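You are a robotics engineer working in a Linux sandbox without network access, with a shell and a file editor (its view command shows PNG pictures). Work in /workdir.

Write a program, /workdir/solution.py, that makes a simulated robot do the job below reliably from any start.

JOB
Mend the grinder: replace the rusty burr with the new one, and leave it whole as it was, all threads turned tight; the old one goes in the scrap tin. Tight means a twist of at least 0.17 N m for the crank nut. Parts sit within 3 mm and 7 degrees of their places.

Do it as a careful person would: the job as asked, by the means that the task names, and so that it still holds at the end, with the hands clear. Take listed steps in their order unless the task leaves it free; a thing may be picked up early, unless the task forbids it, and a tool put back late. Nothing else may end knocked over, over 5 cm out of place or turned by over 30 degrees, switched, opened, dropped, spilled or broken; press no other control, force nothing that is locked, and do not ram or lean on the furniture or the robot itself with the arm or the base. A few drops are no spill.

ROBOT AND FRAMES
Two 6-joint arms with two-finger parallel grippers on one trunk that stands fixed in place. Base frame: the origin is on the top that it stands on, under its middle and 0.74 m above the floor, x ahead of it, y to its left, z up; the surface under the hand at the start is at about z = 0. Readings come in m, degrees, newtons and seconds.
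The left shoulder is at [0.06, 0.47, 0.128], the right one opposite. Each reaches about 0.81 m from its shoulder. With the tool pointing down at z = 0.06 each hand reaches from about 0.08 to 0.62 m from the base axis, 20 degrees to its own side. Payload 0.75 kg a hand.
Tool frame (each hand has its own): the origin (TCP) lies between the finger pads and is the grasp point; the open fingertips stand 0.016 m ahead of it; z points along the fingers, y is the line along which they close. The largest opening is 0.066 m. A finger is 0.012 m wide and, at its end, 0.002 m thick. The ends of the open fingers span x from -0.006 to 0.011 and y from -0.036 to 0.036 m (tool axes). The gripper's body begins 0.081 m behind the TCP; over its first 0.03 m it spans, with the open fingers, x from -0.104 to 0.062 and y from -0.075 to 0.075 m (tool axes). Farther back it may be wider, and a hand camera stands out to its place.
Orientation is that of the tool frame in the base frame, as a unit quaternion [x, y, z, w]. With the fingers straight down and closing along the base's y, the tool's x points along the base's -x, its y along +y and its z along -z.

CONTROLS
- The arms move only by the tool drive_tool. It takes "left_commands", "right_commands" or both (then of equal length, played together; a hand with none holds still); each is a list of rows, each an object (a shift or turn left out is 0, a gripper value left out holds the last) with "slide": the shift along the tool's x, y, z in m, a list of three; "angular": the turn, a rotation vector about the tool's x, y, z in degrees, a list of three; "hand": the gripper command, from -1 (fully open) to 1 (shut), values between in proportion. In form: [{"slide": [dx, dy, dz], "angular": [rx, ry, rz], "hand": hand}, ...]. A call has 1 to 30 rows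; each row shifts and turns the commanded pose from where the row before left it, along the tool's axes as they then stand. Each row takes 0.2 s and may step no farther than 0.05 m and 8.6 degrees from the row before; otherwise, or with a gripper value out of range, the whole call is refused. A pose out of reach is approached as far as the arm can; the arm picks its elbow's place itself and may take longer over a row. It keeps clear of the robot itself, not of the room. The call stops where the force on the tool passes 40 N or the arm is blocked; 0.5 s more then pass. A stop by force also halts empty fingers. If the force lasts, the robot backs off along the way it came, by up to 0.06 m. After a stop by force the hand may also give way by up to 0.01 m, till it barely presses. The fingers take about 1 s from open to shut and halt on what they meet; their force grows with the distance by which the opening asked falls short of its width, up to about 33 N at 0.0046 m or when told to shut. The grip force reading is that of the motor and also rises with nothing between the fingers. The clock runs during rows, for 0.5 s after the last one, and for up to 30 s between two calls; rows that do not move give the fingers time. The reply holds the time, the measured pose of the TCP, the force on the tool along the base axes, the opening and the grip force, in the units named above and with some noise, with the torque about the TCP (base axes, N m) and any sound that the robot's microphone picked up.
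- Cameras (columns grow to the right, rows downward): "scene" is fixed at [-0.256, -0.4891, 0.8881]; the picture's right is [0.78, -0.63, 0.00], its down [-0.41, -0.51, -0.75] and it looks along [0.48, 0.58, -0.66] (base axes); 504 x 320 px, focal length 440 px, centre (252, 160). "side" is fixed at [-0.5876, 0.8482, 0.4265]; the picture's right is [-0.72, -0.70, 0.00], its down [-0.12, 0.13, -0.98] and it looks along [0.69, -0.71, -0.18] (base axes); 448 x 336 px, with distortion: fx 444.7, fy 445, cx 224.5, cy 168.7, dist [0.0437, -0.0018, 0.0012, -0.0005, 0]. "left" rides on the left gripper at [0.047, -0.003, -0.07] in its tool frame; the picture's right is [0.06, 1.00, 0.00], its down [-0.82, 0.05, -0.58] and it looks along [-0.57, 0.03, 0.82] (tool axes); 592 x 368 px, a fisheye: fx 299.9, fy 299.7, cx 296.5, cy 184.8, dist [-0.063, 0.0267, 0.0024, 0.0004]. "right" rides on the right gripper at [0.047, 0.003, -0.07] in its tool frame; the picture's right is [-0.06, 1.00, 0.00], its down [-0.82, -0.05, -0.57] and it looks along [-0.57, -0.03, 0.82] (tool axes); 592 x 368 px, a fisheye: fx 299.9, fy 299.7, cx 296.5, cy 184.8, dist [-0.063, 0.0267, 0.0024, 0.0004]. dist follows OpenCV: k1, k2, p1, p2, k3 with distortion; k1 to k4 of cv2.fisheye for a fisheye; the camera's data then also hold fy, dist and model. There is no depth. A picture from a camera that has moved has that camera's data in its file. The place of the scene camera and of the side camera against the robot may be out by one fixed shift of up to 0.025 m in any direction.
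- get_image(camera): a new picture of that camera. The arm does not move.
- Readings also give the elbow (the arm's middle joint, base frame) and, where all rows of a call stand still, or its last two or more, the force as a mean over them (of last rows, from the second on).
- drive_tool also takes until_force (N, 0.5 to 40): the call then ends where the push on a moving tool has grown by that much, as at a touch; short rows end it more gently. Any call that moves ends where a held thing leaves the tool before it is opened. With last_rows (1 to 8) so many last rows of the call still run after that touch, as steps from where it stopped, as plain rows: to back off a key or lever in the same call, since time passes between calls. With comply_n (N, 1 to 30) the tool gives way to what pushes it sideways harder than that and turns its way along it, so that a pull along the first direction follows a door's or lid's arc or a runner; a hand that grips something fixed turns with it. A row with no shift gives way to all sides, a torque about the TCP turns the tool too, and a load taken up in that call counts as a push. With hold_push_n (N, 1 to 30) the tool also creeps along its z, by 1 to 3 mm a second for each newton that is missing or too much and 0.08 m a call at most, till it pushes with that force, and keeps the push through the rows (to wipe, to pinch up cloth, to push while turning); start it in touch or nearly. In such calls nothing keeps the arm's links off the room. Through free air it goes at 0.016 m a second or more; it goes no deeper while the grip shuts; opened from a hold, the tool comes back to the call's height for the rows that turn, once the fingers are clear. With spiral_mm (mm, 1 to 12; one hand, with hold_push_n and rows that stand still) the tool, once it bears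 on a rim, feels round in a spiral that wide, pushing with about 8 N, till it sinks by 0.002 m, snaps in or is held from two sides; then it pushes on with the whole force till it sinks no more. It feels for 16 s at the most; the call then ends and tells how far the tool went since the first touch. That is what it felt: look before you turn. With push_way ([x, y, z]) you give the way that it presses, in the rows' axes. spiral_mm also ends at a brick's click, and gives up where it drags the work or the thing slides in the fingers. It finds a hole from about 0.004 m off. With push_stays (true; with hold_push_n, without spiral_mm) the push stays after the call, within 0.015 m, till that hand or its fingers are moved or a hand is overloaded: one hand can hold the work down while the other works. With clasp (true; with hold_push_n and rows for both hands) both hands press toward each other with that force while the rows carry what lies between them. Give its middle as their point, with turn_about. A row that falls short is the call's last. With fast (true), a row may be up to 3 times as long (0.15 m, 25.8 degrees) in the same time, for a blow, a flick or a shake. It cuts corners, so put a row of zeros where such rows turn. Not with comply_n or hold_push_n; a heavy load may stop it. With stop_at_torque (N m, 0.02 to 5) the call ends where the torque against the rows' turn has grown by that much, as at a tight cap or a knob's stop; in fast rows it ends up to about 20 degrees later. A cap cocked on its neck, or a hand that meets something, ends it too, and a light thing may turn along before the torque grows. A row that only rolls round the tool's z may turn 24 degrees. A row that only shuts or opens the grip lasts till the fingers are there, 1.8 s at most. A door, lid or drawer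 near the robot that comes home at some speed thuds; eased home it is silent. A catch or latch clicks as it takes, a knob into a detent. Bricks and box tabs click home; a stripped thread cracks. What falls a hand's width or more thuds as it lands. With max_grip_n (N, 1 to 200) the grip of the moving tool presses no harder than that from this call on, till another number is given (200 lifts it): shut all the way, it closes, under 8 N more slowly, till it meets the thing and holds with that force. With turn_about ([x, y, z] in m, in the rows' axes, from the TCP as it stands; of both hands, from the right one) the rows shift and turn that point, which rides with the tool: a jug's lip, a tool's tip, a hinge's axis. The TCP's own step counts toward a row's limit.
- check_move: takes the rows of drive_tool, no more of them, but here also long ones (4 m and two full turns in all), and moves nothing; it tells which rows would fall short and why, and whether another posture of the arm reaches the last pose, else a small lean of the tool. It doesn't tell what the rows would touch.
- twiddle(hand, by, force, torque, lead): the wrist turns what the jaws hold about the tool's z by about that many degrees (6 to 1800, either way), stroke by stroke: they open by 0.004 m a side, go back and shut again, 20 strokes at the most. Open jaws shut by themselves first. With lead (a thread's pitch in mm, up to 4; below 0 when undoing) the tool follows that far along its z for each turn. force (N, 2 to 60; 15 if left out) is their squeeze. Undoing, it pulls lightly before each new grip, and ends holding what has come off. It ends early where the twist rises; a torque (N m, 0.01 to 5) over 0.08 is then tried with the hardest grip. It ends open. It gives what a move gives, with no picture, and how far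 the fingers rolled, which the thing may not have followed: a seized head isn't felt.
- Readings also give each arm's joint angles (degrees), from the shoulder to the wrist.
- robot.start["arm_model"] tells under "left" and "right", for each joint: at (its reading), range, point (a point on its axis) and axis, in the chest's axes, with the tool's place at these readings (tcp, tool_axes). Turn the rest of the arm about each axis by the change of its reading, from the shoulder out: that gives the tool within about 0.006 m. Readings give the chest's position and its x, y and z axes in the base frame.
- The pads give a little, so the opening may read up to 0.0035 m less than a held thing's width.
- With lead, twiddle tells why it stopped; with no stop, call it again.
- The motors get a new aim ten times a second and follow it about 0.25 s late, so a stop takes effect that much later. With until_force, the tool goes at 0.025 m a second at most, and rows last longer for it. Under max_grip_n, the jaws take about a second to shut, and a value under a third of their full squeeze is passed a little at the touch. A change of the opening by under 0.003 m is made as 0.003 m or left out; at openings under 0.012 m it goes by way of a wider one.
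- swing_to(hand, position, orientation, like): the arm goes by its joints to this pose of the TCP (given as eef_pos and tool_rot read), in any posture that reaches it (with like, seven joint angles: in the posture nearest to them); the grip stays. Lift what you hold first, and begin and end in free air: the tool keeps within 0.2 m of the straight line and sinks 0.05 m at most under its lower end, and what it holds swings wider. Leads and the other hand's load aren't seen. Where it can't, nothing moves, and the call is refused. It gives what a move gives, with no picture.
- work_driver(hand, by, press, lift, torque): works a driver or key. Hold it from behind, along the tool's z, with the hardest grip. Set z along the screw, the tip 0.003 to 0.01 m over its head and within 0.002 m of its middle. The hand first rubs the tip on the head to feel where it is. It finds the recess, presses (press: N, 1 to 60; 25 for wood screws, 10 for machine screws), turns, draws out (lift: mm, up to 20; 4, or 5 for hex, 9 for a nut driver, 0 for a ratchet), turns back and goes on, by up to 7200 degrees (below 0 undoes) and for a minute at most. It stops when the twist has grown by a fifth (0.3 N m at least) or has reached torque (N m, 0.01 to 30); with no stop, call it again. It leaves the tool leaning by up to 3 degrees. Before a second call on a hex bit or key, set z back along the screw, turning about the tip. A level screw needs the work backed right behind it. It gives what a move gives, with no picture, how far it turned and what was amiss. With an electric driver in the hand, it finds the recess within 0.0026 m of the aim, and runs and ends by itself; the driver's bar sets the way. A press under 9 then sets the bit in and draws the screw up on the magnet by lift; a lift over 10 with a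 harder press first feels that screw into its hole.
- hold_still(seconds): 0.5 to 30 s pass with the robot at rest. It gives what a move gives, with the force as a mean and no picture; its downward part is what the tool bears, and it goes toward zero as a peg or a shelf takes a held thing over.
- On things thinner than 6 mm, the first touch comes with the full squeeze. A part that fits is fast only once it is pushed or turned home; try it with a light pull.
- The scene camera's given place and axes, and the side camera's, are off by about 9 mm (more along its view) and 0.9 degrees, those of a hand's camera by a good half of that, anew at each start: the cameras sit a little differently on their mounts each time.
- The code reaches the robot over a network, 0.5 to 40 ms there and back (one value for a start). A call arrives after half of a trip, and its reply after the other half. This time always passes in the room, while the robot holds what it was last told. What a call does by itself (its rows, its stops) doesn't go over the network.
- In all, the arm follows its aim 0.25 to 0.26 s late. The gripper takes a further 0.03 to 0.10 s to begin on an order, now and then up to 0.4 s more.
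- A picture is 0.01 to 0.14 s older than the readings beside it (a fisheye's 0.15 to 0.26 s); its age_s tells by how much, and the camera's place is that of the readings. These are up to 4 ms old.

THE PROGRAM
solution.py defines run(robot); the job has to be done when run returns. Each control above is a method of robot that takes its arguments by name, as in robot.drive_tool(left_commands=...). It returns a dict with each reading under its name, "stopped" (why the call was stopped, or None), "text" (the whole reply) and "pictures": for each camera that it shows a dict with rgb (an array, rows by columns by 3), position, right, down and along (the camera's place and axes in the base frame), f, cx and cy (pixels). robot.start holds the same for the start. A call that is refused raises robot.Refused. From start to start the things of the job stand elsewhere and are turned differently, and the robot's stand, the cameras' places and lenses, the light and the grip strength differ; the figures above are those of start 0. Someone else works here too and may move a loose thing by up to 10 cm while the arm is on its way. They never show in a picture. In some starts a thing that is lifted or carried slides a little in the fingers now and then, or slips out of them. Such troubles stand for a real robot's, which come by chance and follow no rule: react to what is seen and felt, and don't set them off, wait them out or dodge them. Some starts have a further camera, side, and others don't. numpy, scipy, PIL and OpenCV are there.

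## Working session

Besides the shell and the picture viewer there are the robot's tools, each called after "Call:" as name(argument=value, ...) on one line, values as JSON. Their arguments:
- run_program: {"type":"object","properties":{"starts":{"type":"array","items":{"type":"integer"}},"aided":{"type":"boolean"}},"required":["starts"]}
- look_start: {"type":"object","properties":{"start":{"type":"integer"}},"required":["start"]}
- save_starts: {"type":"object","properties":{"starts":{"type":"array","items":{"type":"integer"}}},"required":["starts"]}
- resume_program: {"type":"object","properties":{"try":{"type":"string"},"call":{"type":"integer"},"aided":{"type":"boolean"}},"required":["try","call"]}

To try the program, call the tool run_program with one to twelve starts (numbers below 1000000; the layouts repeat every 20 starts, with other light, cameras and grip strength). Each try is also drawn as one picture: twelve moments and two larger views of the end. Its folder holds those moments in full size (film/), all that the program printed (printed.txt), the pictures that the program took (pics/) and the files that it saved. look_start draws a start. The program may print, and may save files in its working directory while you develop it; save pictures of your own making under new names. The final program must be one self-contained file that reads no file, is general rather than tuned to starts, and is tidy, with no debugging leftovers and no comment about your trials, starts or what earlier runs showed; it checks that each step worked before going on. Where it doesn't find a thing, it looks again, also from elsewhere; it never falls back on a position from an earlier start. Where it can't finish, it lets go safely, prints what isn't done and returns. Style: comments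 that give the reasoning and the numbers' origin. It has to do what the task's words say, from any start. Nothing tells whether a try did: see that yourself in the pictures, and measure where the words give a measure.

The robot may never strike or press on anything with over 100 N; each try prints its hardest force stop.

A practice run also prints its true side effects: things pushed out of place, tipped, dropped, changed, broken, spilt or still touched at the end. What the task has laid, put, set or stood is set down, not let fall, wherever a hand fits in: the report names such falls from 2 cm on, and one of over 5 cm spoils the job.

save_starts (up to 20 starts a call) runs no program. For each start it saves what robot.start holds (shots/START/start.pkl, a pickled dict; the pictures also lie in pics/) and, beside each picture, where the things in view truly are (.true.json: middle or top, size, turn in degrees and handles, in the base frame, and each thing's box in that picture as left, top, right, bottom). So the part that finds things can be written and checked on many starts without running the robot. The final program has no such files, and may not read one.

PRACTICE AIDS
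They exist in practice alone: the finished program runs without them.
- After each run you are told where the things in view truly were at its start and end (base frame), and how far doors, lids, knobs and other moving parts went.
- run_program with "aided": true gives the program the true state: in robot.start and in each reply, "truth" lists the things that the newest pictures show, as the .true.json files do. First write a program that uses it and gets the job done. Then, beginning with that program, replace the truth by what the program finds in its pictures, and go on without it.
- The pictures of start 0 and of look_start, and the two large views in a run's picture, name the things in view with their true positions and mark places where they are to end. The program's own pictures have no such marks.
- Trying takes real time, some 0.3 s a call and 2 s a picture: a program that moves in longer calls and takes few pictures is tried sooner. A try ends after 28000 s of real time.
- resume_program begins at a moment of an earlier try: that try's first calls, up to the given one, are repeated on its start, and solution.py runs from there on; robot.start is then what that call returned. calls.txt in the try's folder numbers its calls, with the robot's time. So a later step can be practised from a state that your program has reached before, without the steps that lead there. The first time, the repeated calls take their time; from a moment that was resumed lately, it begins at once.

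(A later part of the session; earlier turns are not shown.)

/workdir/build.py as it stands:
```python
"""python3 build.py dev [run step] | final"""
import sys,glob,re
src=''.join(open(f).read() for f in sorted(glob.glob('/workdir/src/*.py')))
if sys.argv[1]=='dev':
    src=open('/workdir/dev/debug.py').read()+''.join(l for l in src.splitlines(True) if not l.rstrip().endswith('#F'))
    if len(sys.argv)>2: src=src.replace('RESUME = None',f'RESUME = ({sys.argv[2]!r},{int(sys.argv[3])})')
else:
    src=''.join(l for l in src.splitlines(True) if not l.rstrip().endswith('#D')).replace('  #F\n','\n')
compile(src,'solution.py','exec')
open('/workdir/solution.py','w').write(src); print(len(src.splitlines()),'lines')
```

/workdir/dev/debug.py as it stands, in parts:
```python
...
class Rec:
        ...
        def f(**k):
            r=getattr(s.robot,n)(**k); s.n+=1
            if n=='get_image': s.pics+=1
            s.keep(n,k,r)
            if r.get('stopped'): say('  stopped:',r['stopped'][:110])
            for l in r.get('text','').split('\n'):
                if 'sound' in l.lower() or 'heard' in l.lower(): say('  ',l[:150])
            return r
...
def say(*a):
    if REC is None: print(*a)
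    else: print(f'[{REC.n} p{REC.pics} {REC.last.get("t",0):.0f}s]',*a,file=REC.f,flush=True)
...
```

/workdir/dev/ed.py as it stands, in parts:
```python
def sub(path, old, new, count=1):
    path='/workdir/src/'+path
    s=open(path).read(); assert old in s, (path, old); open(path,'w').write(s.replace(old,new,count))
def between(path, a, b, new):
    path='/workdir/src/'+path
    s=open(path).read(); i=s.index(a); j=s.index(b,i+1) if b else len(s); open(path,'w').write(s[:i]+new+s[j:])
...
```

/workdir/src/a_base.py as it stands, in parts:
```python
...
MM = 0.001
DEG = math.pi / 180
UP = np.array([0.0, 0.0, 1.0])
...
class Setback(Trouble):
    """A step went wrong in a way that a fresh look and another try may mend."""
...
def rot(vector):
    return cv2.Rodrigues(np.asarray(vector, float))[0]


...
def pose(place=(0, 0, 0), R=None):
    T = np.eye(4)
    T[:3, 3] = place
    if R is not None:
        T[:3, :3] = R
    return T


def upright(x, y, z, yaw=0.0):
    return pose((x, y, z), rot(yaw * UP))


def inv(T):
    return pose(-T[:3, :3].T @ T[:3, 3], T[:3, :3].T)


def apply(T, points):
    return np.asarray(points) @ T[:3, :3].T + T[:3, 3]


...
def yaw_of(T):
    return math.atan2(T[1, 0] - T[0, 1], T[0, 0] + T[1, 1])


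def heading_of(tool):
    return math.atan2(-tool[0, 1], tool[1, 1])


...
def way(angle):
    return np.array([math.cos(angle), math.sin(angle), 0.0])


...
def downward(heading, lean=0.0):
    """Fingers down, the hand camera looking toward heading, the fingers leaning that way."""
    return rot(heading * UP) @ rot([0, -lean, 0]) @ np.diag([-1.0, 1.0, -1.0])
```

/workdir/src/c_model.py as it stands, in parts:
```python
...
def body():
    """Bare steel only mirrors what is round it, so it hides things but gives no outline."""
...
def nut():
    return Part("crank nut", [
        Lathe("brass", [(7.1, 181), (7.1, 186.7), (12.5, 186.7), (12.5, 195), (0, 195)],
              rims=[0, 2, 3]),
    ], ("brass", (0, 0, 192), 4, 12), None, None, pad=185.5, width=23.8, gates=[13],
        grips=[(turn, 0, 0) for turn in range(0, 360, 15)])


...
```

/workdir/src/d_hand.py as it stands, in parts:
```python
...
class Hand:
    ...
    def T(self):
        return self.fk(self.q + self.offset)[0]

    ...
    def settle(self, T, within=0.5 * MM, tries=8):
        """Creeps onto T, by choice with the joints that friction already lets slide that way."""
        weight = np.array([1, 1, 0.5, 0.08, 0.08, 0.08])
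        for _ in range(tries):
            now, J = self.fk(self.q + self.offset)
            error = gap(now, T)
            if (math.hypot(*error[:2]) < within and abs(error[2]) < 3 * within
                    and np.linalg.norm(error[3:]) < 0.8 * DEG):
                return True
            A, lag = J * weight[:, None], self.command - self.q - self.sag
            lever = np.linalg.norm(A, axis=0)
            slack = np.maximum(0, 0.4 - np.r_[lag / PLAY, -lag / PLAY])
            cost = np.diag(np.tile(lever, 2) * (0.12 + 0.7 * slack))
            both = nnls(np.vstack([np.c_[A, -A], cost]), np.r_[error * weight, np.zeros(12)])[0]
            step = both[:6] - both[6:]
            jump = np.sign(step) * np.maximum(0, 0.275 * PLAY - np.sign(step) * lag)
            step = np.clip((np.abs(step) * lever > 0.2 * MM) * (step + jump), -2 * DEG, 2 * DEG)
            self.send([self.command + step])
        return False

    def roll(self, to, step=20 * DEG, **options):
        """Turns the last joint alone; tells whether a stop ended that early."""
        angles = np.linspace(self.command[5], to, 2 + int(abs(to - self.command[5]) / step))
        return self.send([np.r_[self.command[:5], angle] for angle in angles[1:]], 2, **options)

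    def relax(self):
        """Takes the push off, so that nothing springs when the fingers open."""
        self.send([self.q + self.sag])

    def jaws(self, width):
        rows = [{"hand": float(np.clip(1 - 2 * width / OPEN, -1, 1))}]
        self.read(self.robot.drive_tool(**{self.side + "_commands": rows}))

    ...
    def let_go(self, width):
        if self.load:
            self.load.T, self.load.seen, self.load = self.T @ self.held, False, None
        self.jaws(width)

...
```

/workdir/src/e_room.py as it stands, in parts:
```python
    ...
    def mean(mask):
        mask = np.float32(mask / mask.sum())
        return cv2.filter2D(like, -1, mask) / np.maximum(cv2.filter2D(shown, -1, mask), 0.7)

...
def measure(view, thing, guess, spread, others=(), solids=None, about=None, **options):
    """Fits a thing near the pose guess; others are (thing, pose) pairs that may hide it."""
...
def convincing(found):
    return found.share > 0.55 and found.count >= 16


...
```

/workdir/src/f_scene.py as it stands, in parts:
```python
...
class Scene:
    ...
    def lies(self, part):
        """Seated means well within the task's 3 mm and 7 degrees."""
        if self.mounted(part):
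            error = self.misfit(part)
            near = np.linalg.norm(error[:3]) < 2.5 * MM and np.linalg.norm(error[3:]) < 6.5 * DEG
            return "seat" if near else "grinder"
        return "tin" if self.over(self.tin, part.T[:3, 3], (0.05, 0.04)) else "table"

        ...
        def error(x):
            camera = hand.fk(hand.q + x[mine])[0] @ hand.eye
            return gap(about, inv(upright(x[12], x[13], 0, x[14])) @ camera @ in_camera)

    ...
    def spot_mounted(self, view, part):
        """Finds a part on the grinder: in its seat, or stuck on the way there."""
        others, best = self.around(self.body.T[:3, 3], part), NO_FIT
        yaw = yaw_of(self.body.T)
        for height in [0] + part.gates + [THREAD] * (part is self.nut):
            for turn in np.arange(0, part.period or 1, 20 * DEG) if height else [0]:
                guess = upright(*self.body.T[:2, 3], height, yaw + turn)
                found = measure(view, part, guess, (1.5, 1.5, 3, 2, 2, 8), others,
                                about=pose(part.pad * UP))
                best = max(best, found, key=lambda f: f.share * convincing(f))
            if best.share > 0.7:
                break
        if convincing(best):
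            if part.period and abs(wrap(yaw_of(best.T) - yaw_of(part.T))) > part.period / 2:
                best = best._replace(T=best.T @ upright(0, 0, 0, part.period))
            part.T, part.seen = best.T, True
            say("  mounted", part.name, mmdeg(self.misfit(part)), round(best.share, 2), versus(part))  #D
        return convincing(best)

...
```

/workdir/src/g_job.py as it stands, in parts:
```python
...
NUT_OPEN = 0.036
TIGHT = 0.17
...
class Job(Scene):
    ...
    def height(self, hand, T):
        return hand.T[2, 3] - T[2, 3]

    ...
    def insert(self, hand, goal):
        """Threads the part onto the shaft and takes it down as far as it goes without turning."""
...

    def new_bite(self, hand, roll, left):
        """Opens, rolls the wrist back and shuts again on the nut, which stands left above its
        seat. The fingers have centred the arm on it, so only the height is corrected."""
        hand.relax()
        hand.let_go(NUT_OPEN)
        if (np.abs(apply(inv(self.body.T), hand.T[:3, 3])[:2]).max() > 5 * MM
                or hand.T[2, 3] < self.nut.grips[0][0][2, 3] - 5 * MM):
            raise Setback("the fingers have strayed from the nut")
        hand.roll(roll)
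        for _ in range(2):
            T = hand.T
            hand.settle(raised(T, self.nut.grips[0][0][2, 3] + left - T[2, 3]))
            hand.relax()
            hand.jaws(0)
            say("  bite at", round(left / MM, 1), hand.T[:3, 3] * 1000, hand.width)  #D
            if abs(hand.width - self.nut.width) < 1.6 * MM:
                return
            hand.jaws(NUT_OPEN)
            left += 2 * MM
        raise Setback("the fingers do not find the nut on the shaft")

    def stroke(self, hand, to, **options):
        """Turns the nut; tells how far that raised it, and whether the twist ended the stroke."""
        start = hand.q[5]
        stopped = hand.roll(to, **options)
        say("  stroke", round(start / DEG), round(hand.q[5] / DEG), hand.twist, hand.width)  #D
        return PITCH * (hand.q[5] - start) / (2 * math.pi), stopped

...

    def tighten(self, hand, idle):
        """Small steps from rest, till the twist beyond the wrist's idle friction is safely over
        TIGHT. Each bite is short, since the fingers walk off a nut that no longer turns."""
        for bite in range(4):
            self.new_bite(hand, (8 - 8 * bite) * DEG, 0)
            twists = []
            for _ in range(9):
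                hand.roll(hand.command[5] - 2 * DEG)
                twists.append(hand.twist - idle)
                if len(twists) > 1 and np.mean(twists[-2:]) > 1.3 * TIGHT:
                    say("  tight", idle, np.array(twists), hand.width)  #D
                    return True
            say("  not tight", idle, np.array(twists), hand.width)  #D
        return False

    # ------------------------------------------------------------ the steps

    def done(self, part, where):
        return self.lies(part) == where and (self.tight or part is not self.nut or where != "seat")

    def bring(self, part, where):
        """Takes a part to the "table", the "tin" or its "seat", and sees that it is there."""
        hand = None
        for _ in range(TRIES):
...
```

```bash
cd /workdir && cat dev/debug.py dev/ed.py show.py && ls dev runs runs/016_start0 && cat runs/019_start7/out.txt | head -150
```

```text
# ---- development helpers, prepended to the development build only
import pickle, os, sys, time, json
import numpy as np
np.set_printoptions(suppress=True, precision=2, linewidth=220)
RESUME = None
class Rec:
    def __init__(s, robot):
        s.robot=robot; s.start=robot.start; s.Refused=robot.Refused; s.n=0; s.f=open('out.txt','w'); s.last=robot.start
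        s.truth={}; s.log=open('log.pkl','wb'); s.pics=0; s.fits=open('fits.pkl','wb'); s.t0=time.time()
        s.keep('start',{},robot.start)
    def keep(s,n,k,r):
        for t in r.get('truth') or []:
            if 'centre' in t or 'top' in t: s.truth[t['name']]=dict(t,call=s.n)
        if 't' in r: s.last=r
        pickle.dump((n,k,r),s.log); s.log.flush()
    def __getattr__(s,n):
        def f(**k):
            r=getattr(s.robot,n)(**k); s.n+=1
            if n=='get_image': s.pics+=1
            s.keep(n,k,r)
            if r.get('stopped'): say('  stopped:',r['stopped'][:110])
            for l in r.get('text','').split('\n'):
                if 'sound' in l.lower() or 'heard' in l.lower(): say('  ',l[:150])
            return r
        return f
REC=None
def recorded(robot):
    global REC
    REC=Rec(robot); return REC
def say(*a):
    if REC is None: print(*a)
    else: print(f'[{REC.n} p{REC.pics} {REC.last.get("t",0):.0f}s]',*a,file=REC.f,flush=True)
def mmdeg(g): return np.r_[g[:3]*1000,g[3:]/DEG]
NAMES={'grinder':'grinder hopper','crank':'grinder crank','hopper':'grinder hopper'}
def versus(thing,hand=None):
    T=thing.T if hand is None else hand.T@hand.held
    m=(T@thing.middle)[:3,3]
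    s=f'at {np.round(m*1000,1)} yaw {yaw_of(T)/DEG:.1f} tilt {tilt_of(T)/DEG:.1f}'
    t=REC and REC.truth.get(NAMES.get(thing.name,thing.name))
    if t: s+=f' | truth@{t["call"]} {np.array(t.get("centre",t.get("top")))*1000} yaw {t.get("yaw",0)+90} tilt {t.get("tilt")}'
    return s
def trace(view,thing,solids,hiding,guess,found):
    if REC is None: return
    if not hasattr(view,'n'): view.n=REC.pics
    e=outline(view,solids,found.T,hiding,4) if found.count else outline(view,solids,inv(view.T)@guess,hiding,4)
    g=np.zeros(0,bool)
    if len(e.pixels):
        off,sure=find_edges(view,e,2); g=(sure>0)&(np.abs(off)<1.2)
    pickle.dump(dict(pic=view.n,call=REC.n,name=thing.name,px=e.pixels,good=g,share=found.share,count=found.count,T=found.T,guess=inv(view.T)@guess,cam=view.T),REC.fits); REC.fits.flush()
def checkpoint(job,k):
    class P(pickle.Pickler):
        def persistent_id(p,o):
            if o is REC: return 'robot'
            if isinstance(o,type) and globals().get(o.__name__) is o: return 'class:'+o.__name__
    P(open(f'ck{k}.pkl','wb')).dump((REC.n,job)); say('checkpoint',k,'call',REC.n)
def resumed(make):
    if not RESUME: return make(),0
    class U(pickle.Unpickler):
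        def persistent_load(p,i): return REC if i=='robot' else globals()[i[6:]]
    REC.n,old=U(open(f'/workdir/runs/{RESUME[0]}/ck{RESUME[1]}.pkl','rb')).load()
    for a,b in zip(old.everything,[body(),tin(),nut(),crank(),hopper(),burr("rusty burr", "rust", "rust"), burr("new burr", "steel", "mirror")]):
        T,seen=a.T,a.seen; a.__dict__.update(b.__dict__); a.T,a.seen=T,seen
    return old,RESUME[1]
def sub(path, old, new, count=1):
    path='/workdir/src/'+path
    s=open(path).read(); assert old in s, (path, old); open(path,'w').write(s.replace(old,new,count))
def between(path, a, b, new):
    path='/workdir/src/'+path
    s=open(path).read(); i=s.index(a); j=s.index(b,i+1) if b else len(s); open(path,'w').write(s[:i]+new+s[j:])
A,B,C,D,E,F,G='a_base.py','b_vision.py','c_model.py','d_hand.py','e_room.py','f_scene.py','g_job.py'
"""show.py run pics(comma / a-b) [scale] [cols] : pictures with the last fit of each thing drawn"""
import sys; sys.path.insert(0,'/workdir/dev')
from load import *
run=sys.argv[1]; P=pictures(run); F=list(stream(f'/workdir/runs/{run}/fits.pkl'))
idx=[]
for a in sys.argv[2].split(','):
    a=a.split('-'); idx+=range(int(a[0]),min(len(P)-1,int(a[-1]))+1)
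s=float(sys.argv[3]) if len(sys.argv)>3 else 1; cols=int(sys.argv[4]) if len(sys.argv)>4 else 3
ims=[]
for i in idx:
    v=View(P[i][0]); best={}
    for f in F:
        if f['pic']==i and f['share']>=best.get(f['name'],{'share':-1})['share']: best[f['name']]=f
    sets=[]
    if len(sys.argv)<=5:
        for f in best.values(): sets+=[(f['px'][f['good']],(255,255,0)),(f['px'][~f['good']],(255,0,255))]
    ims.append(draw(v,sets,s=s,text=f'{i} {P[i][1][0]} '+' '.join(f"{n} {f['share']:.2f}/{f['count']}" for n,f in best.items())))
grid(ims,cols,'/workdir/v/a.png')
dev:
__pycache__
ba.py
cal.py
debug.py
dims.py
ed.py
exp.py
fing.py
fing2.py
geo.py
kin.py
lag.py
load.py
motion.py
p.pkl
plot.py
stats.py
t1.py
vis.py

runs:
002_start0
003_start0
004_start0
004_start4
005_start0
005_start4
006_start0
006_start4
007_start0
008_start0
009_start0
010_start0
011_start0
012_start0
013_start0
014_start0
015_start0
016_start0
016_start4
017_start4
018_start1
018_start12
018_start7
019_start1
019_start12
019_start7
020_start1
021_start12

runs/016_start0:
calls.txt
ck0.pkl
ck1.pkl
ck2.pkl
ck3.pkl
ck4.pkl
ck5.pkl
film
film.png
fits.pkl
log.pkl
out.txt
pics
printed.txt
solution.py
[0 p0 0s] fingers left 1.0 [ 4.99  0.62 -4.84 -0.19  0.06 -0.02]
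[1 p0 1s] fingers right 0.9920634920634921 [-5.37  1.9   0.38 -0.02  0.12  0.02]
[2 p0 2s] ===== find the grinder, the new burr and the tin
[2 p0 2s] checkpoint 0 call 2
[5 p1 8s]   calibrate right [-0.66  3.81 -3.22 -2.25 -0.39 -0.  ] 0.86 281
[8 p2 13s]   calibrate right [-0.91  1.01 -1.68 -0.11  0.63  0.01] 0.89 234
[11 p3 20s]   calibrate right [ 3.87  1.38 -0.89  0.13 -0.66 -0.32] 0.8 187
[21 p6 40s]   calibrate left [-0.71  6.23 -6.29  1.73  0.83  0.74] 0.82 324
[24 p7 47s]   calibrate left [ 1.26 -1.27 -0.87 -0.16 -0.65  0.75] 0.89 292
[27 p8 53s]   calibrate left [-0.82  1.56 -1.48  0.44  0.03  0.03] 0.84 241
[33 p10 61s] leaflet 0.8578528 [0.52 0.05 0.  ] -4.0
[33 p10 61s] survey at [244.3 -49.6  97. ] yaw -0.2 tilt 0.0 | truth@33 [245. -50. 138.] yaw 0.0 tilt 0 [array([-0.35, -0.49,  0.05,  0.28, -1.24, -1.44]), array([-0.32, -0.73,  0.58,  1.28, -1.57, -0.42])]
[33 p10 61s]   note scrap tin at [ 391.8 -253.4   12.8] yaw 90.9 tilt 0.0 | truth@33 [ 388. -254.   13.] yaw 1.0 tilt 0
[33 p10 61s]   note new burr at [390.   15.4  10.1] yaw 96.3 tilt 0.0 | truth@33 [385.  11.  11.] yaw -84.0 tilt 0
[33 p10 61s] ===== take the crank nut off
[33 p10 61s] checkpoint 1 call 33
[33 p10 61s] plan crank nut table right 3.0 turn 60 lean 0 park
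[37 p11 73s]   note new burr at [390.3  13.2  10.7] yaw 96.3 tilt 0.0 | truth@37 [385.  11.  11.] yaw -84.0 tilt 0
[37 p11 73s] parking crank nut [ 0.13 -0.2 ] 46
[41 p12 78s]   calibrate right [-1.7  -0.91  1.93 -0.36  0.32 -0.09] 0.95 272
[44 p13 82s]   calibrate right [-0.27 -0.07  0.17 -0.18  0.15  0.43] 0.89 237
[47 p13 85s]   at grip [-0.35 -0.5   0.16 -0.03  0.09  0.11]
[52 p13 90s]   bite at 0.0 [248.81 -51.37 200.1 ] 0.0238
[53 p13 92s]   stroke -5 18 -0.11 0.0238
[54 p13 95s]   stroke 18 160 -0.11 0.0238
[67 p13 109s]   bite at 0.4 [249.74 -50.4  199.52] 0.0236
[68 p13 116s]   stroke -160 160 -0.12 0.0234
[73 p13 124s]   bite at 1.3 [249.53 -49.65 201.52] 0.0234
[74 p13 131s]   stroke -160 160 -0.12 0.0234
[87 p13 144s]   bite at 2.2 [249.32 -51.06 200.62] 0.0238
[88 p13 151s]   stroke -159 160 -0.09 0.0238
[93 p13 159s]   bite at 3.1 [249.24 -52.18 203.67] 0.0236
[94 p13 165s]   stroke -159 160 -0.15 0.0234
[99 p13 172s]   bite at 3.9 [249.43 -51.72 205.16] 0.0238
[100 p13 179s]   stroke -160 160 -0.15 0.0236
[113 p13 193s]   bite at 4.8 [249.23 -51.04 205.58] 0.0238
[114 p13 200s]   stroke -160 160 -0.07 0.0239
[119 p13 208s]   bite at 5.7 [249.4  -51.68 206.61] 0.0234
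[120 p13 215s]   stroke -160 160 -0.08 0.0234
[121 p13 216s]   pull 7.918157271855408 [ -4.1 -10.5  -4.8]
[125 p14 219s]   weigh crank nut [ 2.9  -0.05  1.51  0.    1.56  0.03] 1.0 40
[129 p15 229s]   weigh crank nut [-0.11 -0.06  0.21 -0.02  0.51  0.02] 0.95 38
[132 p15 234s]   down [-0.07  0.2  -1.63  0.21 -0.02 -0.08] 6 [-0.9 -2.  18.8]
[138 p16 240s]   note crank nut at [ 130.8 -199.7    5.6] yaw 105.4 tilt 0.0 | truth@138 [ 126. -200.    7.] yaw 120.0 tilt 0
[138 p16 240s] ===== take the crank off
[138 p16 240s] checkpoint 2 call 138
[138 p16 240s] plan crank table right 3.01 turn 90 lean 12 park
[141 p17 246s]   note new burr at [390.2  10.6  10.1] yaw 99.3 tilt 0.0 | truth@141 [385.  11.  11.] yaw -84.0 tilt 0
[141 p17 246s] parking crank [ 0.25 -0.22] -7
[145 p18 251s]   calibrate right [ 0.88  0.04 -0.29 -0.24 -0.23  0.27] 0.93 297
[148 p19 254s]   calibrate right [-0.27  0.04  0.05  0.32 -0.44 -0.48] 0.97 143
[157 p19 262s]   at grip [-0.54  0.35  0.58  0.21 -0.27  0.22]
[161 p20 266s]   weigh crank [ 0.59 -0.02 -1.09 -0.05  0.2  -0.3 ] 0.85 69
[164 p21 273s]   weigh crank [-0.39  0.05  0.83 -0.03 -3.43 -0.26] 0.91 74
[168 p21 278s]   down [ 1.19  2.03 -0.93  0.22 -0.17  0.44] 6 [-0.3 -4.3 18.5]
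[174 p22 285s]   note crank at [ 246.8 -260.8   18.5] yaw -6.5 tilt 0.0 | truth@174 [ 243. -260.   20.] yaw -6.0 tilt 0
[174 p22 285s] ===== take the hopper off
[174 p22 285s] checkpoint 3 call 174
[174 p22 285s] plan hopper table right 3.01 turn 90 lean 12 park
[177 p23 291s] parking hopper [ 0.33 -0.4 ] -45
[181 p24 297s]   calibrate right [ 0.65 -0.07 -0.19  0.01 -0.03  0.17] 0.96 385
[184 p25 300s]   calibrate right [-0.74 -0.05  0.11  0.22  0.07  0.18] 0.79 138
[187 p25 304s]   at grip [ 0.53 -0.24  1.34  0.    0.01 -0.12]
[192 p26 310s]   weigh hopper [ 0.24  0.46  0.1   0.1  -0.64 -0.4 ] 0.69 145
[196 p27 321s]   weigh hopper [-0.04  0.03 -0.13  0.05  0.13  0.22] 0.84 179
[199 p27 326s]   down [ 2.73  1.43 -1.27  0.34 -0.28 -0.02] 6 [-4.  -0.2 14.3]
[205 p28 332s]   note hopper at [ 333.3 -398.4   29.4] yaw -45.7 tilt 0.0 | truth@205 [ 329. -398.   31.] yaw -45.0 tilt 0
[205 p28 332s] ===== put the rusty burr in the tin
[205 p28 332s] checkpoint 4 call 205
[205 p28 332s] plan rusty burr tin right 0.01 turn 90 lean 12 direct
[209 p29 339s]   calibrate right [ 0.64 -0.14  0.14  0.13 -0.08 -0.03] 0.92 285
[212 p30 343s]   calibrate right [-0.51 -0.11 -0.48  0.31  0.14 -0.17] 0.92 207
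[216 p30 347s]   at grip [ 0.42 -0.   -1.6  -0.2  -0.19 -0.03]
[220 p31 354s]   weigh rusty burr [-0.29  0.52  0.11  1.13  1.25 -0.16] 0.7 165
[224 p32 363s]   weigh rusty burr [ 0.33 -0.26 -0.17 -1.06 -1.04  0.18] 0.7 169
[224 p32 363s]   note scrap tin at [ 389.9 -255.1   14.8] yaw 91.2 tilt 0.0 | truth@224 [ 388. -254.   13.] yaw 1.0 tilt 0
[226 p32 367s]   down [ 0.58  0.06 -0.24  0.38 -0.22  0.01] 3 [-0.7 -0.8  6.2]
[232 p33 374s]   note rusty burr at [ 392.5 -253.1   13.7] yaw -59.8 tilt 0.0 | truth@232 [ 388. -253.   15.] yaw -60.0 tilt 0
[232 p33 374s] ===== seat the new burr
[232 p33 374s] checkpoint 5 call 232
[232 p33 374s] plan new burr seat left 1.28 turn 120 lean 24 direct
[238 p34 390s]   note new burr at [393.5  12.6  13.5] yaw 96.0 tilt 0.0 | truth@238 [385.  11.  11.] yaw -84.0 tilt 0
[241 p35 393s]   note new burr at [393.1  12.4  12.6] yaw 95.9 tilt 0.0 | truth@241 [385.  11.  11.] yaw -84.0 tilt 0
[249 p35 400s]   at grip [-0.31  0.48 -2.01  0.36 -0.03  0.22]
[254 p36 405s]   weigh new burr [-0.87 -0.13  0.09 -0.43 -0.37  0.98] 0.71 156
[261 p37 421s]   calibrate left [2.67 0.7  1.7  1.1  0.69 0.54] 0.91 209
[261 p37 421s]   weigh new burr [-0.1  -0.05  0.34  0.63  0.01  1.98] 0.65 128
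[269 p37 427s]   over gate [ 0.53 -0.18 14.83  0.16 -0.07 -0.12] at [250.2 -49.7 122.8] yaw 179.7 tilt 0.2 | truth@269 [245. -49. 123.] yaw 0.0 tilt 1
[270 p37 428s]     creep 12.8 [ 0.49 -0.18 13.6   0.01 -0.09  0.43] [ 1.6 -1.7  0.6]
[271 p37 429s]     creep 10.8 [-0.67  0.71  9.64  0.58  0.16  0.39] [-1.   2.1 -0.2]
[272 p37 430s]     creep 8.8 [-1.04 -0.33  9.39  0.33  0.17  0.04] [ 0.5 -2.2  1.7]
[273 p37 430s]     creep 6.8 [-0.59 -1.15  9.22  0.03  0.05 -0.01] [ 0.8 -3.5  6.1]
[274 p37 434s]     wiggle 0.8 0 [ 0.4  -0.06  4.61  0.05 -0.16 -0.14] [-1.6  2.1 -1. ]
[275 p37 434s]     creep 2.6 [ 0.63 -0.59  4.85 -0.15 -0.2  -0.12] [-1.2  3.5 -0.9]
[276 p37 435s]     creep 0.6 [0.37 0.1  3.   0.15 0.29 0.11] [-2.   4.  -1.7]
[277 p37 436s]     creep -1.4 [ 0.54 -0.08  0.19  0.4   0.37  0.09] [-2.   6.1  0.5]
[278 p37 437s]     creep -3.4 [ 0.56 -0.14  0.18  0.46  0.38  0.1 ] [-2.4  9.3  2.1]
[278 p37 437s]   home [ 0.56 -0.14  0.18  0.46  0.38  0.1 ] at [250.1 -49.6 108.1] yaw 179.9 tilt 0.6 | truth@278 [245. -49. 109.] yaw 1.0 tilt 2
[284 p38 445s]   calibrate left [-0.8  -0.74 -0.42  0.21 -0.28  0.03] 0.87 273
[284 p38 445s]   mounted new burr [ 0.02  0.68  1.27 -0.88  0.77 -0.05] 0.87 at [249.6 -48.8 109.3] yaw 179.8 tilt 0.7 | truth@284 [245. -50. 108.] yaw 1.0 tilt 0
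[284 p38 445s] ===== put the hopper back
[284 p38 445s] checkpoint 6 call 284
[284 p38 445s] plan hopper seat right 0.02 turn 90 lean 12 direct
[289 p39 455s]   note hopper at [ 333.8 -398.5   29.7] yaw -45.9 tilt 0.0 | truth@289 [ 329. -398.   31.] yaw -45.0 tilt 0
[292 p40 458s]   note hopper at [ 333.1 -398.4   30.3] yaw -45.6 tilt 0.0 | truth@292 [ 329. -398.   31.] yaw -45.0 tilt 0
[296 p40 463s]   at grip [ 0.38 -0.16  0.42 -0.19  0.08  0.08]
[300 p41 466s]   weigh hopper [ 0.37  1.24 -0.07  0.22 -0.31 -0.2 ] 0.84 167
[304 p42 479s]   weigh hopper [-0.04  0.02  0.06 -0.07  0.21 -0.28] 0.67 134
[307 p42 482s]   over gate [ 0.11  0.13 60.04  0.06 -0.24  0.04] at [249.9 -49.4 198. ] yaw -0.1 tilt 0.2 | truth@307 [245. -50. 198.] yaw 0.0 tilt 0
[308 p42 483s]     creep 58.0 [-0.3   0.03 60.03  0.13 -0.15  0.04] [4.2 8.8 0.6]
[309 p42 484s]     creep 56.0 [-0.44 -0.62 54.91 -0.12  0.05 -0.42] [0.8 1.6 0.7]
[310 p42 484s]     creep 54.0 [-0.45 -0.7  54.72 -0.14  0.1  -0.43] [-1.4  0.  -1.5]
[311 p42 485s]     creep 52.0 [ 0.06  0.25 53.35 -0.05 -0.1   0.13] [0.4 1.7 0.3]
[312 p42 486s]     creep 50.0 [ 0.58  0.9  51.04 -0.06 -0.11  0.09] [-0.8  0.9 -0.4]
[314 p42 488s]     creep 43.2 [ 0.54 -0.31 44.37 -0.05  0.14  0.09] [4.7 9.4 0.3]
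[315 p42 488s]     creep 41.2 [ 0.35 -0.51 42.46 -0.1   0.17  0.08] [ 5.2  6.9 -1.3]
[316 p42 489s]     creep 39.2 [ 1.07  0.78 40.59  0.29 -0.04  0.  ] [ 4.7  8.4 -0.9]
[317 p42 490s]     creep 37.2 [-0.05 -0.53 36.   -0.12  0.1   0.03] [ 3.5  7.4 -2. ]
[319 p42 492s]     creep 15.1 [-0.11 -0.4  13.4  -0.33  0.11 -0.03] [-0.8 -3.2 -1.6]
[320 p42 493s]     creep 13.1 [-0.02 -0.12 13.3  -0.28  0.07 -0.01] [ 0.1  0.9 -0.4]
[321 p42 494s]     creep 11.1 [ 0.06  0.5  12.28 -0.3   0.07  0.01] [ 1.2 -0.8 -1.2]
[322 p42 494s]     creep 9.1 [ 0.18  0.32 10.08 -0.27  0.04  0.02] [0.5 1.1 1.1]
[323 p42 495s]     creep 7.1 [ 0.11  0.25  6.16 -0.27  0.03  0.06] [-0.5  1.2  0. ]
[324 p42 496s]     creep 4.2 [-0.09 -0.08  4.62 -0.28  0.    0.05] [0.6 1.7 0.4]
[325 p42 497s]     creep 2.2 [ 0.2   0.21  3.21 -0.22 -0.01  0.01] [1.  1.6 0.2]
[326 p42 497s]     creep 0.2 [ 0.24  0.53  0.53 -0.22 -0.02 -0.02] [0.2 0.6 4.4]
[327 p42 498s]     creep -1.8 [ 0.17  0.5   0.45 -0.09 -0.1   0.04] [1.9 2.8 8.7]
[328 p42 499s]     creep -3.8 [ 0.17  0.44  0.38  0.39 -0.36 -0.02] [ 1.7  1.9 11.2]
[328 p42 499s]   home [ 0.17  0.44  0.38  0.39 -0.36 -0.02] at [250.1 -48.9 138.4] yaw -0.2 tilt 0.5 | truth@328 [245. -49. 138.] yaw -1.0 tilt 0
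[337 p44 509s]   calibrate right [ 0.82  0.28  0.56 -0.07 -0.12  0.06] 0.63 134
[337 p44 509s]   mounted hopper [ 0.42  1.27 -1.53  0.78 -0.   -1.11] 0.96 at [250.1 -48.7 136.5] yaw -1.3 tilt 0.8 | truth@337 [245. -50. 138.] yaw -1.0 tilt 0
[337 p44 509s] ===== put the crank back
[337 p44 509s] checkpoint 7 call 337
[337 p44 509s] plan crank seat right 0.02 turn 90 lean 12 direct
[341 p45 515s]   note crank at [ 246.5 -260.7   19.3] yaw -6.6 tilt 0.0 | truth@341 [ 243. -260.   20.] yaw -6.0 tilt 0
[344 p46 518s]   note crank at [ 246.2 -260.7   19.6] yaw -6.6 tilt 0.0 | truth@344 [ 243. -260.   20.] yaw -6.0 tilt 0
[348 p46 522s]   at grip [-0.25 -0.03 -0.77  0.01 -0.15  0.37]
[352 p47 526s]   weigh crank [-0.36  0.55  0.34 -0.02 -0.95 -0.27] 0.91 77
[356 p48 536s]   calibrate right [-0.14  0.45 -0.4  -0.05  0.13 -0.57] 0.89 113
[356 p48 536s]   weigh crank [ 0.43 -0.08 -0.61  0.01 -0.37  0.22] 0.72 60
[364 p48 543s]   over gate [-0.12  0.87 28.69  0.17  0.1   0.34] at [249.7 -91.1 217.6] yaw 0.2 tilt 0.2 | truth@364 [246. -90. 218.] yaw 1.0 tilt 1
[365 p48 544s]     creep 26.7 [ 1.24 -0.23 27.17 -0.05 -0.17 -0.29] [4.  9.1 1.6]
[366 p48 544s]     creep 24.7 [ 0.1  -0.28 24.01 -0.12  0.12 -0.22] [5.  9.  2.6]
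[367 p48 545s]     creep 22.7 [ 0.29 -0.12 23.59 -0.03  0.06 -0.24] [4.1 7.7 2.2]
[368 p48 546s]     creep 20.7 [-0.94 -0.06 20.9  -0.03  0.38  0.31] [3.8 8.4 2. ]
[370 p48 548s]     creep 14.7 [ 0.19 -0.56 16.69 -0.1  -0.04 -0.18] [3.1 5.2 1.1]
[371 p48 548s]     creep 12.7 [ 0.42 -0.21 12.41 -0.   -0.08 -0.29] [ 0.1 -3.3  4.8]
[372 p48 549s]     creep 10.7 [-0.29 -0.1  11.6  -0.08 -0.08 -0.18] [0.3 0.8 5.9]
[373 p48 550s]     creep 8.7 [-0.37 -0.53  7.17 -0.33  0.    0.15] [ 1.3 -0.2  3. ]
[374 p48 551s]     creep 6.7 [-0.44 -0.49  5.63 -0.53  0.1   0.16] [-1.9 -4.9  1.2]
```

View /workdir/start0/pics/000_scene.png

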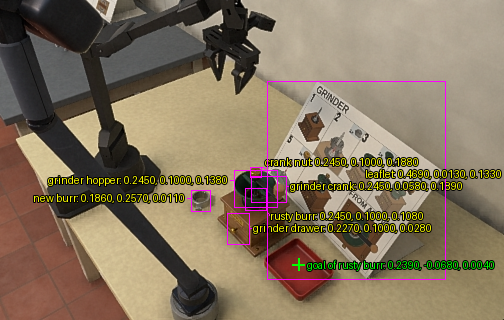

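```bash
cd /workdir && sed -n 150,260p runs/019_start7/out.txt | cut -c1-200
```

```text
[374 p48 551s]     creep 6.7 [-0.44 -0.49  5.63 -0.53  0.1   0.16] [-1.9 -4.9  1.2]
[375 p48 551s]     creep 3.6 [-0.24 -0.36  3.15 -0.5  -0.    0.14] [ 0.9 -0.9  4.2]
[376 p48 552s]     creep 1.6 [-0.28 -0.52  1.32 -0.49  0.06  0.17] [-0.9 -2.2  5.2]
[377 p48 553s]     creep -0.4 [-0.28 -0.45  1.01 -0.46  0.05  0.16] [-1.  -3.2  8.5]
[378 p48 554s]     creep -2.4 [-0.26 -0.35  0.56 -0.07 -0.16  0.12] [-1.7 -4.7 12.3]
[379 p48 554s]     creep -4.4 [-0.34 -0.33  0.54  0.57 -0.46  0.08] [-2.5 -6.2 15.6]
[379 p48 554s]   home [-0.34 -0.33  0.54  0.57 -0.46  0.08] at [249.3 -92.3 189.1] yaw -0.1 tilt 0.7 | truth@379 [245. -92. 189.] yaw 0.0 tilt 0
[385 p49 561s]   calibrate right [-0.26 -0.39  0.13 -0.32  0.22  0.2 ] 0.75 258
[385 p49 561s]   mounted crank [-0.18 -1.77  3.35  2.09 -0.43  0.  ] 0.71 at [249.3 -94.4 190.8] yaw -0.2 tilt 2.1 | truth@385 [245. -93. 187.] yaw 0.0 tilt 4
[385 p49 561s] plan crank seat right 0.02 turn 90 lean 12 direct
[388 p50 565s]   calibrate right [-0.08 -0.15 -0.14 -0.28  0.19  0.16] 0.94 289
[391 p51 568s]   calibrate right [ 0.09  0.22  0.04  0.24 -0.13 -0.51] 0.97 151
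[394 p51 571s]   at grip [ 0.01 -0.12 -0.47  0.15 -0.19 -0.2 ]
[398 p52 576s]   weigh crank [-0.84  0.32  1.89 -0.01  4.17  0.22] 0.61 50
[401 p53 578s]   calibrate right [ 0.15  0.16  0.   -0.08 -0.4  -0.52] 0.94 111
[401 p53 578s]   weigh crank [ 0.6  -0.05 -0.46  0.09 -7.86  0.42] 0.65 53
[409 p53 585s]   over gate [-0.01 -0.11 28.98 -0.18 -0.22 -0.1 ] at [249.5 -92.1 218.1] yaw -0.3 tilt 0.3 | truth@409 [246. -90. 218.] yaw 0.0 tilt 2
[410 p53 586s]     creep 27.0 [ 0.67  1.25 27.97 -0.22 -0.15 -0.16] [-4.7 -9.  -4.7]
[411 p53 586s]     creep 25.0 [ 1.29 -0.32 27.32 -0.75 -0.26 -0.26] [ 0.1 -1.9  1.2]
[412 p53 587s]     creep 23.0 [ 0.36 -0.27 23.6  -1.04  0.2  -0.26] [1.3 1.  3.2]
[413 p53 588s]     creep 21.0 [ 0.44 -0.38 20.38 -1.05  0.16  0.2 ] [3.9 5.8 4.6]
[416 p53 590s]     creep 14.7 [ 0.34 -0.64 15.48 -0.19 -0.03  0.03] [4.7 3.9 3.8]
[417 p53 591s]     creep 12.7 [ 0.34 -0.91 12.6   0.12 -0.17 -0.21] [3.9 5.5 2.4]
[418 p53 592s]     creep 10.7 [ 0.26 -0.98 12.48  0.16 -0.03 -0.39] [ 2.   0.8 10.6]
[419 p53 593s]     creep 8.7 [ 0.19 -0.97 12.39  0.16 -0.02 -0.32] [ 0.1 -3.4  9.8]
[420 p53 596s]     wiggle 0.8 0 [ 0.08 -1.2   7.73 -0.13  0.48 -0.06] [ -5.7 -12.3  -2.5]
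[421 p53 597s]     creep 5.7 [ 0.07 -1.2   7.68 -0.22  0.55 -0.06] [ -6.9 -15.2  -0.2]
[422 p53 598s]     creep 3.7 [-0.12 -1.06  3.53 -0.81  0.51  0.07] [-1.6 -4.8  6.5]
[423 p53 598s]     creep 1.7 [-0.13 -0.82  1.4  -0.87  0.41  0.12] [-1.4 -3.7 10.5]
[424 p53 599s]     creep -0.3 [-0.27 -0.97  1.24 -0.59  0.36  0.09] [ 0.3 -1.6  5.8]
[425 p53 600s]     creep -2.3 [-0.25 -0.94  1.26 -0.17  0.13  0.09] [ 0.6 -1.9  7.4]
[425 p53 600s]   home [-0.25 -0.94  1.26 -0.17  0.13  0.09] at [249.4 -92.9 190.4] yaw -0.1 tilt 0.2 | truth@425 [246. -92. 189.] yaw 0.0 tilt 1
[431 p54 607s]   calibrate right [ 0.65  0.33 -0.07 -0.13  0.03  0.11] 0.77 226
[431 p54 607s]   mounted crank [-0.27 -0.61  1.88  3.05 -0.69  0.03] 0.74 at [249.1 -93.6 188.6] yaw -0.1 tilt 3.1 | truth@431 [245. -93. 187.] yaw 0.0 tilt 4
[431 p54 607s] ===== screw the crank nut tight
[431 p54 607s] checkpoint 8 call 431
[431 p54 607s] plan crank nut seat right 0.02 turn 0 lean 0 direct
[435 p55 614s]   note crank nut at [ 129.9 -201.1    6. ] yaw 105.4 tilt 0.0 | truth@435 [ 126. -200.    7.] yaw 120.0 tilt 0
[438 p56 617s]   note crank nut at [ 129.4 -201.5    6.3] yaw 105.4 tilt 0.0 | truth@438 [ 126. -200.    7.] yaw 120.0 tilt 0
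[445 p56 624s]   at grip [-0.39 -0.51  0.69  0.07  0.02  0.32]
[449 p57 628s]   weigh crank nut [-0.02  0.79  0.13  0.05  0.76 -0.49] 1.0 41
[453 p58 638s]   calibrate right [-1.15 -0.81  0.4  -0.45  0.8  -0.02] 0.82 145
[453 p58 638s]   weigh crank nut [-0.09 -0.06  2.74 -0.04  0.7   0.05] 0.93 38
[459 p58 643s]   over gate [ 0.16 -0.21 17.89  0.2   0.   -0.12] at [250.1 -49.9 205.9] yaw 59.7 tilt 0.2 | truth@459 [245. -50. 207.] yaw 74.0 tilt 2
[460 p58 644s]     creep 15.9 [-0.42  0.93 17.41  0.44 -0.06 -0.02] [4.2 9.2 2.3]
[461 p58 644s]     creep 13.9 [-0.61  0.4  15.96  0.23 -0.07 -0.  ] [3.5 7.6 2.9]
[462 p58 645s]     creep 11.9 [-0.64 -0.54 10.82  0.03 -0.09 -0.01] [ 4.9 11.2  3.1]
[463 p58 646s]     creep 9.9 [-0.54 -0.25  8.78  0.04 -0.1  -0.01] [0.6 1.4 3.6]
[464 p58 646s]     creep 7.9 [-0.22 -0.11  7.32 -0.07 -0.14 -0.01] [1.  1.1 2.5]
[465 p58 647s]     creep 5.3 [-0.16 -0.35  5.53 -0.24 -0.07 -0.01] [1.4 2.2 9. ]
[466 p58 648s]     creep 3.3 [-0.16 -0.35  5.53 -0.24 -0.07 -0.01] [ 0.6  1.4 10.7]
[467 p58 649s]     creep 1.3 [-0.25 -0.35  5.41  0.04 -0.2   0.  ] [ 0.7 -0.2 14.8]
[467 p58 649s]   home [-0.25 -0.35  5.41  0.04 -0.2   0.  ] at [249.8 -50.1 193.4] yaw 59.8 tilt 0.2 | truth@467 [245. -50. 194.] yaw 75.0 tilt 0
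[468 p58 655s]   stroke -6 -159 0.12 0.0232
[475 p58 664s]   bite at 5.6 [248.84 -50.35 203.48] 0.0238
[477 p58 675s]   stroke 160 -159 0.11 0.0238
[482 p58 682s]   bite at 4.7 [248.93 -50.55 202.8 ] 0.0236
[484 p58 693s]   stroke 160 -160 0.12 0.0236
[489 p58 700s]   bite at 3.8 [248.2  -51.3  202.38] 0.0234
[491 p58 712s]   stroke 160 -159 0.12 0.0234
[496 p58 720s]   bite at 2.9 [248.66 -50.58 201.55] 0.0238
[498 p58 730s]   stroke 160 -160 0.15 0.0238
[503 p58 738s]   bite at 2.0 [249.01 -50.37 200.55] 0.0236
[505 p58 748s]   stroke 160 -159 0.12 0.0234
[510 p58 756s]   bite at 1.1 [248.46 -50.94 199.73] 0.0234
[512 p58 767s]   stroke 160 -159 0.09 0.0234
[517 p58 775s]   bite at 0.3 [248.25 -50.75 198.91] 0.0238
[518 p58 779s]   stopped: stopped in row 13 (right hand): the torque grew by the amount asked; the commanded pose is now the measured on
[519 p58 780s]   stroke 160 72 0.0 0.0238
[524 p58 786s]   bite at 0.0 [249.34 -50.3  198.39] 0.0236
[532 p58 795s]   tight 0.12 [-0.09  0.1   0.09  0.14  0.19  0.21  0.2   0.27] 0.0232
[538 p59 802s]   calibrate right [-0.19  0.02  0.65 -0.18  0.57 -0.38] 0.97 248
[538 p59 802s]   mounted crank nut [-0.39 -0.58  0.23  0.14  0.27  0.  ] 0.9 at [249.4 -50.5 188.2] yaw -0.2 tilt 0.3 | truth@538 [245. -50. 189.] yaw 74.0 tilt 0
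[539 p59 807s] END 0 806.9
```

```bash
cd /workdir && cat > /tmp/e1.py <<'EOF'
import sys; sys.path.insert(0,'/workdir/dev')
from ed import *
sub(D,'''        """Creeps onto T, by choice with the joints that friction already lets slide that way."""
''','''        """Creeps onto T, by choice with the joints that friction already lets slide that way.
        Joints that stick and slip cannot make the smallest steps, so each try asks for less."""
''')
sub(D,'''                    and np.linalg.norm(error[3:]) < 0.8 * DEG):
                return True
''','''                    and np.linalg.norm(error[3:]) < max(0.8 * DEG, within / 0.06)):
                return True
            within *= 1.2
''')
between(G,'    def new_bite(','    def stroke(','''    def centre_on_nut(self, hand, left):
        """The pads hold the nut from 4 mm under to 7 mm over the planned height."""
        place = apply(self.body.T, self.nut.grips[0][0][:3, 3] + (left + MM) * UP)
        hand.settle(pose(place, downward(heading_of(hand.T))), within=1.1 * MM, tries=5)

    def new_bite(self, hand, roll, left):
        """Opens, rolls the wrist back and shuts again on the nut, left above its seat."""
        hand.relax()
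        hand.let_go(NUT_OPEN)
        if np.abs(apply(inv(self.body.T), hand.T[:3, 3])[:2]).max() > 3.5 * MM:
            self.centre_on_nut(hand, left)
        hand.roll(roll)
        for higher in (0, 2 * MM, -2 * MM):
            self.centre_on_nut(hand, left + higher)
            hand.jaws(0)
            say("  bite at", round(left / MM, 1), apply(inv(self.body.T), hand.T[:3, 3]) * 1000, hand.width)  #D
            if abs(hand.width - self.nut.width) < 1.6 * MM:
                return
            hand.jaws(NUT_OPEN)
        raise Setback("the fingers do not find the nut on the shaft")

''')
between(G,'    def tighten(','    # ------------------------------------------------------------ the steps','''    def tighten(self, hand, idle):
        """Small steps from rest, till the twist beyond the wrist's idle friction is half as much
        again as TIGHT, or as far over it as the fingers can hold. Each bite is short, since they
        walk off a nut that no longer turns."""
        best = 0
        for bite in range(3):
            self.new_bite(hand, (8 - 8 * bite) * DEG, 0)
            twists = [0]
            for _ in range(10):
                hand.roll(hand.command[5] - 2 * DEG)
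                twists.append(hand.twist - idle)
                best = max(best, np.mean(twists[-2:]))
                if best > 1.5 * TIGHT:
                    say("  tight", idle, np.array(twists), hand.width)  #D
                    return True
            say("  not tight", idle, np.array(twists), hand.width)  #D
        return best > 1.25 * TIGHT

''')
sub(F,'''            for turn in np.arange(0, part.period or 1, 20 * DEG) if height else [0]:
                guess = upright(*self.body.T[:2, 3], height, yaw + turn)
                found = measure(view, part, guess, (1.5, 1.5, 3, 2, 2, 8), others,
                                about=pose(part.pad * UP))
                best = max(best, found, key=lambda f: f.share * convincing(f))
''','''            turns = np.arange(0, part.period or 1, 20 * DEG) if height else [0]
            # Till the nut clamps it, the crank hangs to its knob's side by 4 degrees.
            for turn, droop in itertools.product(turns, [0, 4 * DEG][:1 + (part is self.crank)]):
                guess = (upright(*self.body.T[:2, 3], height, yaw + turn) @ about
                         @ pose(R=rot([droop, 0, 0])) @ inv(about))
                found = measure(view, part, guess, (1.5, 1.5, 3, 2, 2, 8), others, about=about)
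                best = max(best, found, key=lambda f: f.share * convincing(f))
''')
sub(F,'''        yaw = yaw_of(self.body.T)
        for height''','''        yaw, about = yaw_of(self.body.T), pose(part.pad * UP)
        for height''')
EOF
python3 /tmp/e1.py && python3 build.py dev && cat dev/load.py && python3 show.py 019_start7 49,54 1.6 2
```

```text
1778 lines
import glob,pickle,sys
import numpy as np
np.set_printoptions(suppress=True,precision=2,linewidth=200)
exec(compile(open('/workdir/dev/debug.py').read()+''.join(open(f).read() for f in sorted(glob.glob('/workdir/src/*.py'))),'core','exec'))
from plot import grid
def draw(view,sets,s=2,crop=None,gain=1,text=None):
    im=cv2.resize(np.clip(view.rgb[:,:,::-1]*gain,0,255).astype(np.uint8),None,fx=s,fy=s,interpolation=cv2.INTER_CUBIC)
    for uv,c in sets:
        for u in uv: cv2.circle(im,tuple(np.round(((u+0.5)*s-0.5)*8).astype(int)),8,c,-1,cv2.LINE_AA,3)
    if view.fisheye: im=im[::-1,::-1]
    if crop: im=im[int(crop[1]*s):int(crop[3]*s),int(crop[0]*s):int(crop[2]*s)]
    im=np.ascontiguousarray(im)
    if text: cv2.putText(im,text,(3,14),0,0.5,(0,255,255),1)
    return im
def marks(view,edge):
    if len(edge.pixels)==0: return []
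    off,sure=find_edges(view,edge,2); g=(sure>0)&(np.abs(off)<1.2)
    return [(edge.pixels[g],(255,255,0)),(edge.pixels[~g],(255,0,255))]
def shots(path,cam=None):
    L=pickle.load(open(path+'/log.pkl','rb')); out=[]; last=L[0][2]
    for n,k,r in L:
        if n=='note' : continue
        if 'left_eef_pos' in r: last=r
        if n=='get_image' and (cam is None or k['camera']==cam): out.append((View(r['pictures'][k['camera']]),last,k['camera'],r.get('truth')))
    return L[0][2],out
def read_pose(r,cam): return pose(r[cam+'_eef_pos'],Rotation.from_quat(r[cam+'_tool_rot']).as_matrix())

def stream(path):
    f=open(path,'rb')
    while True:
        try: yield pickle.load(f)
        except (EOFError,pickle.UnpicklingError): return
def pictures(run):
    out=[None]; last=None
    for n,k,r in stream(f'/workdir/runs/{run}/log.pkl'):
        if 'left_eef_pos' in r: last=r
        if n=='get_image': out.append((r['pictures'][k['camera']],k['camera'],last,r.get('truth')))
    return out
```

View /workdir/v/a.png

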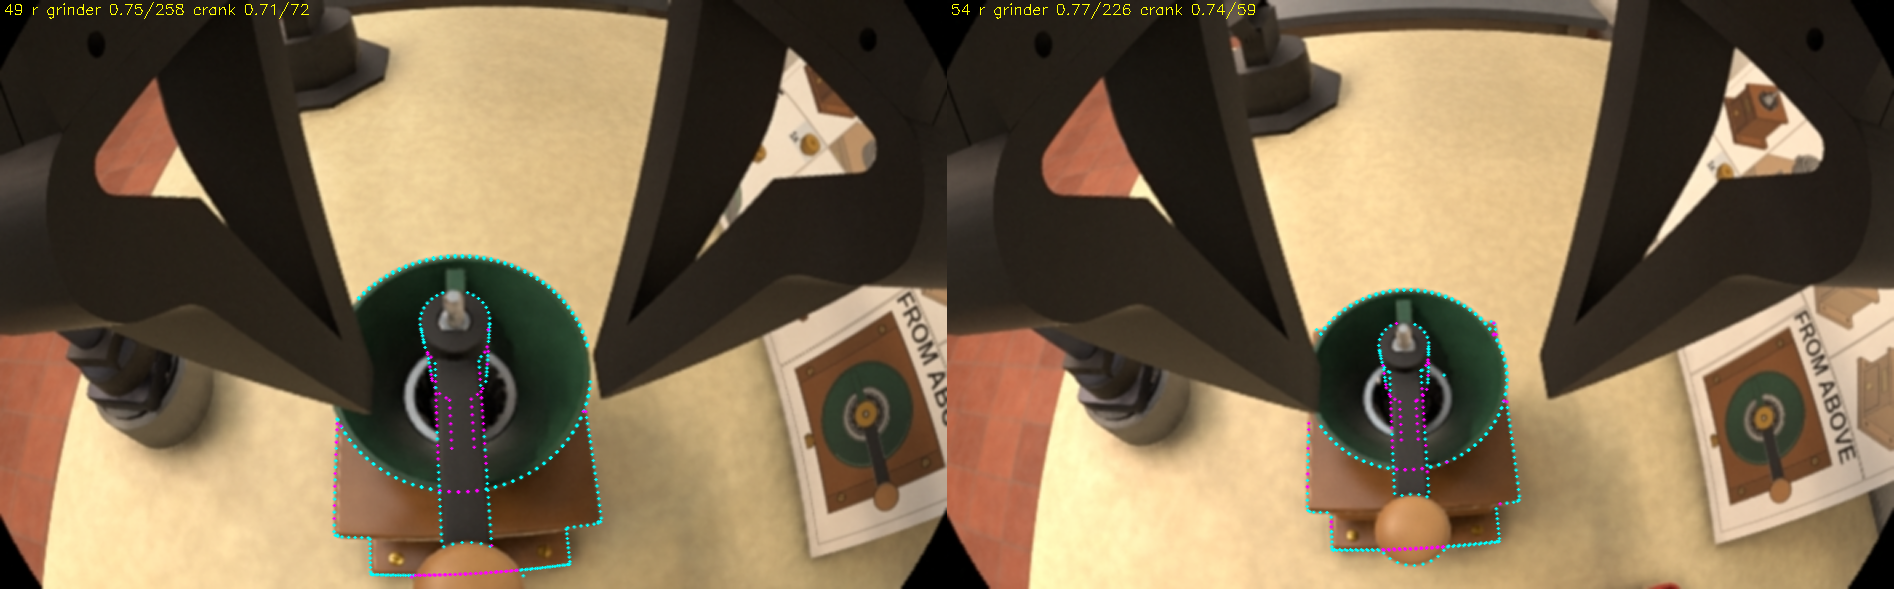

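```bash
cd /workdir && python3 - <<'EOF'
import sys; sys.path.insert(0,'/workdir/dev')
from ed import *
sub(F,'(1.5, 1.5, 3, 2, 2, 8), others, about=about)','(0.6, 0.6, 3, 2, 2, 8), others, about=about)')
sub(F,'near = np.linalg.norm(error[:3]) < 2.5 * MM and','near = np.linalg.norm(error[:3]) < 2.8 * MM and')
EOF
python3 build.py dev
```

```text
1778 lines
```

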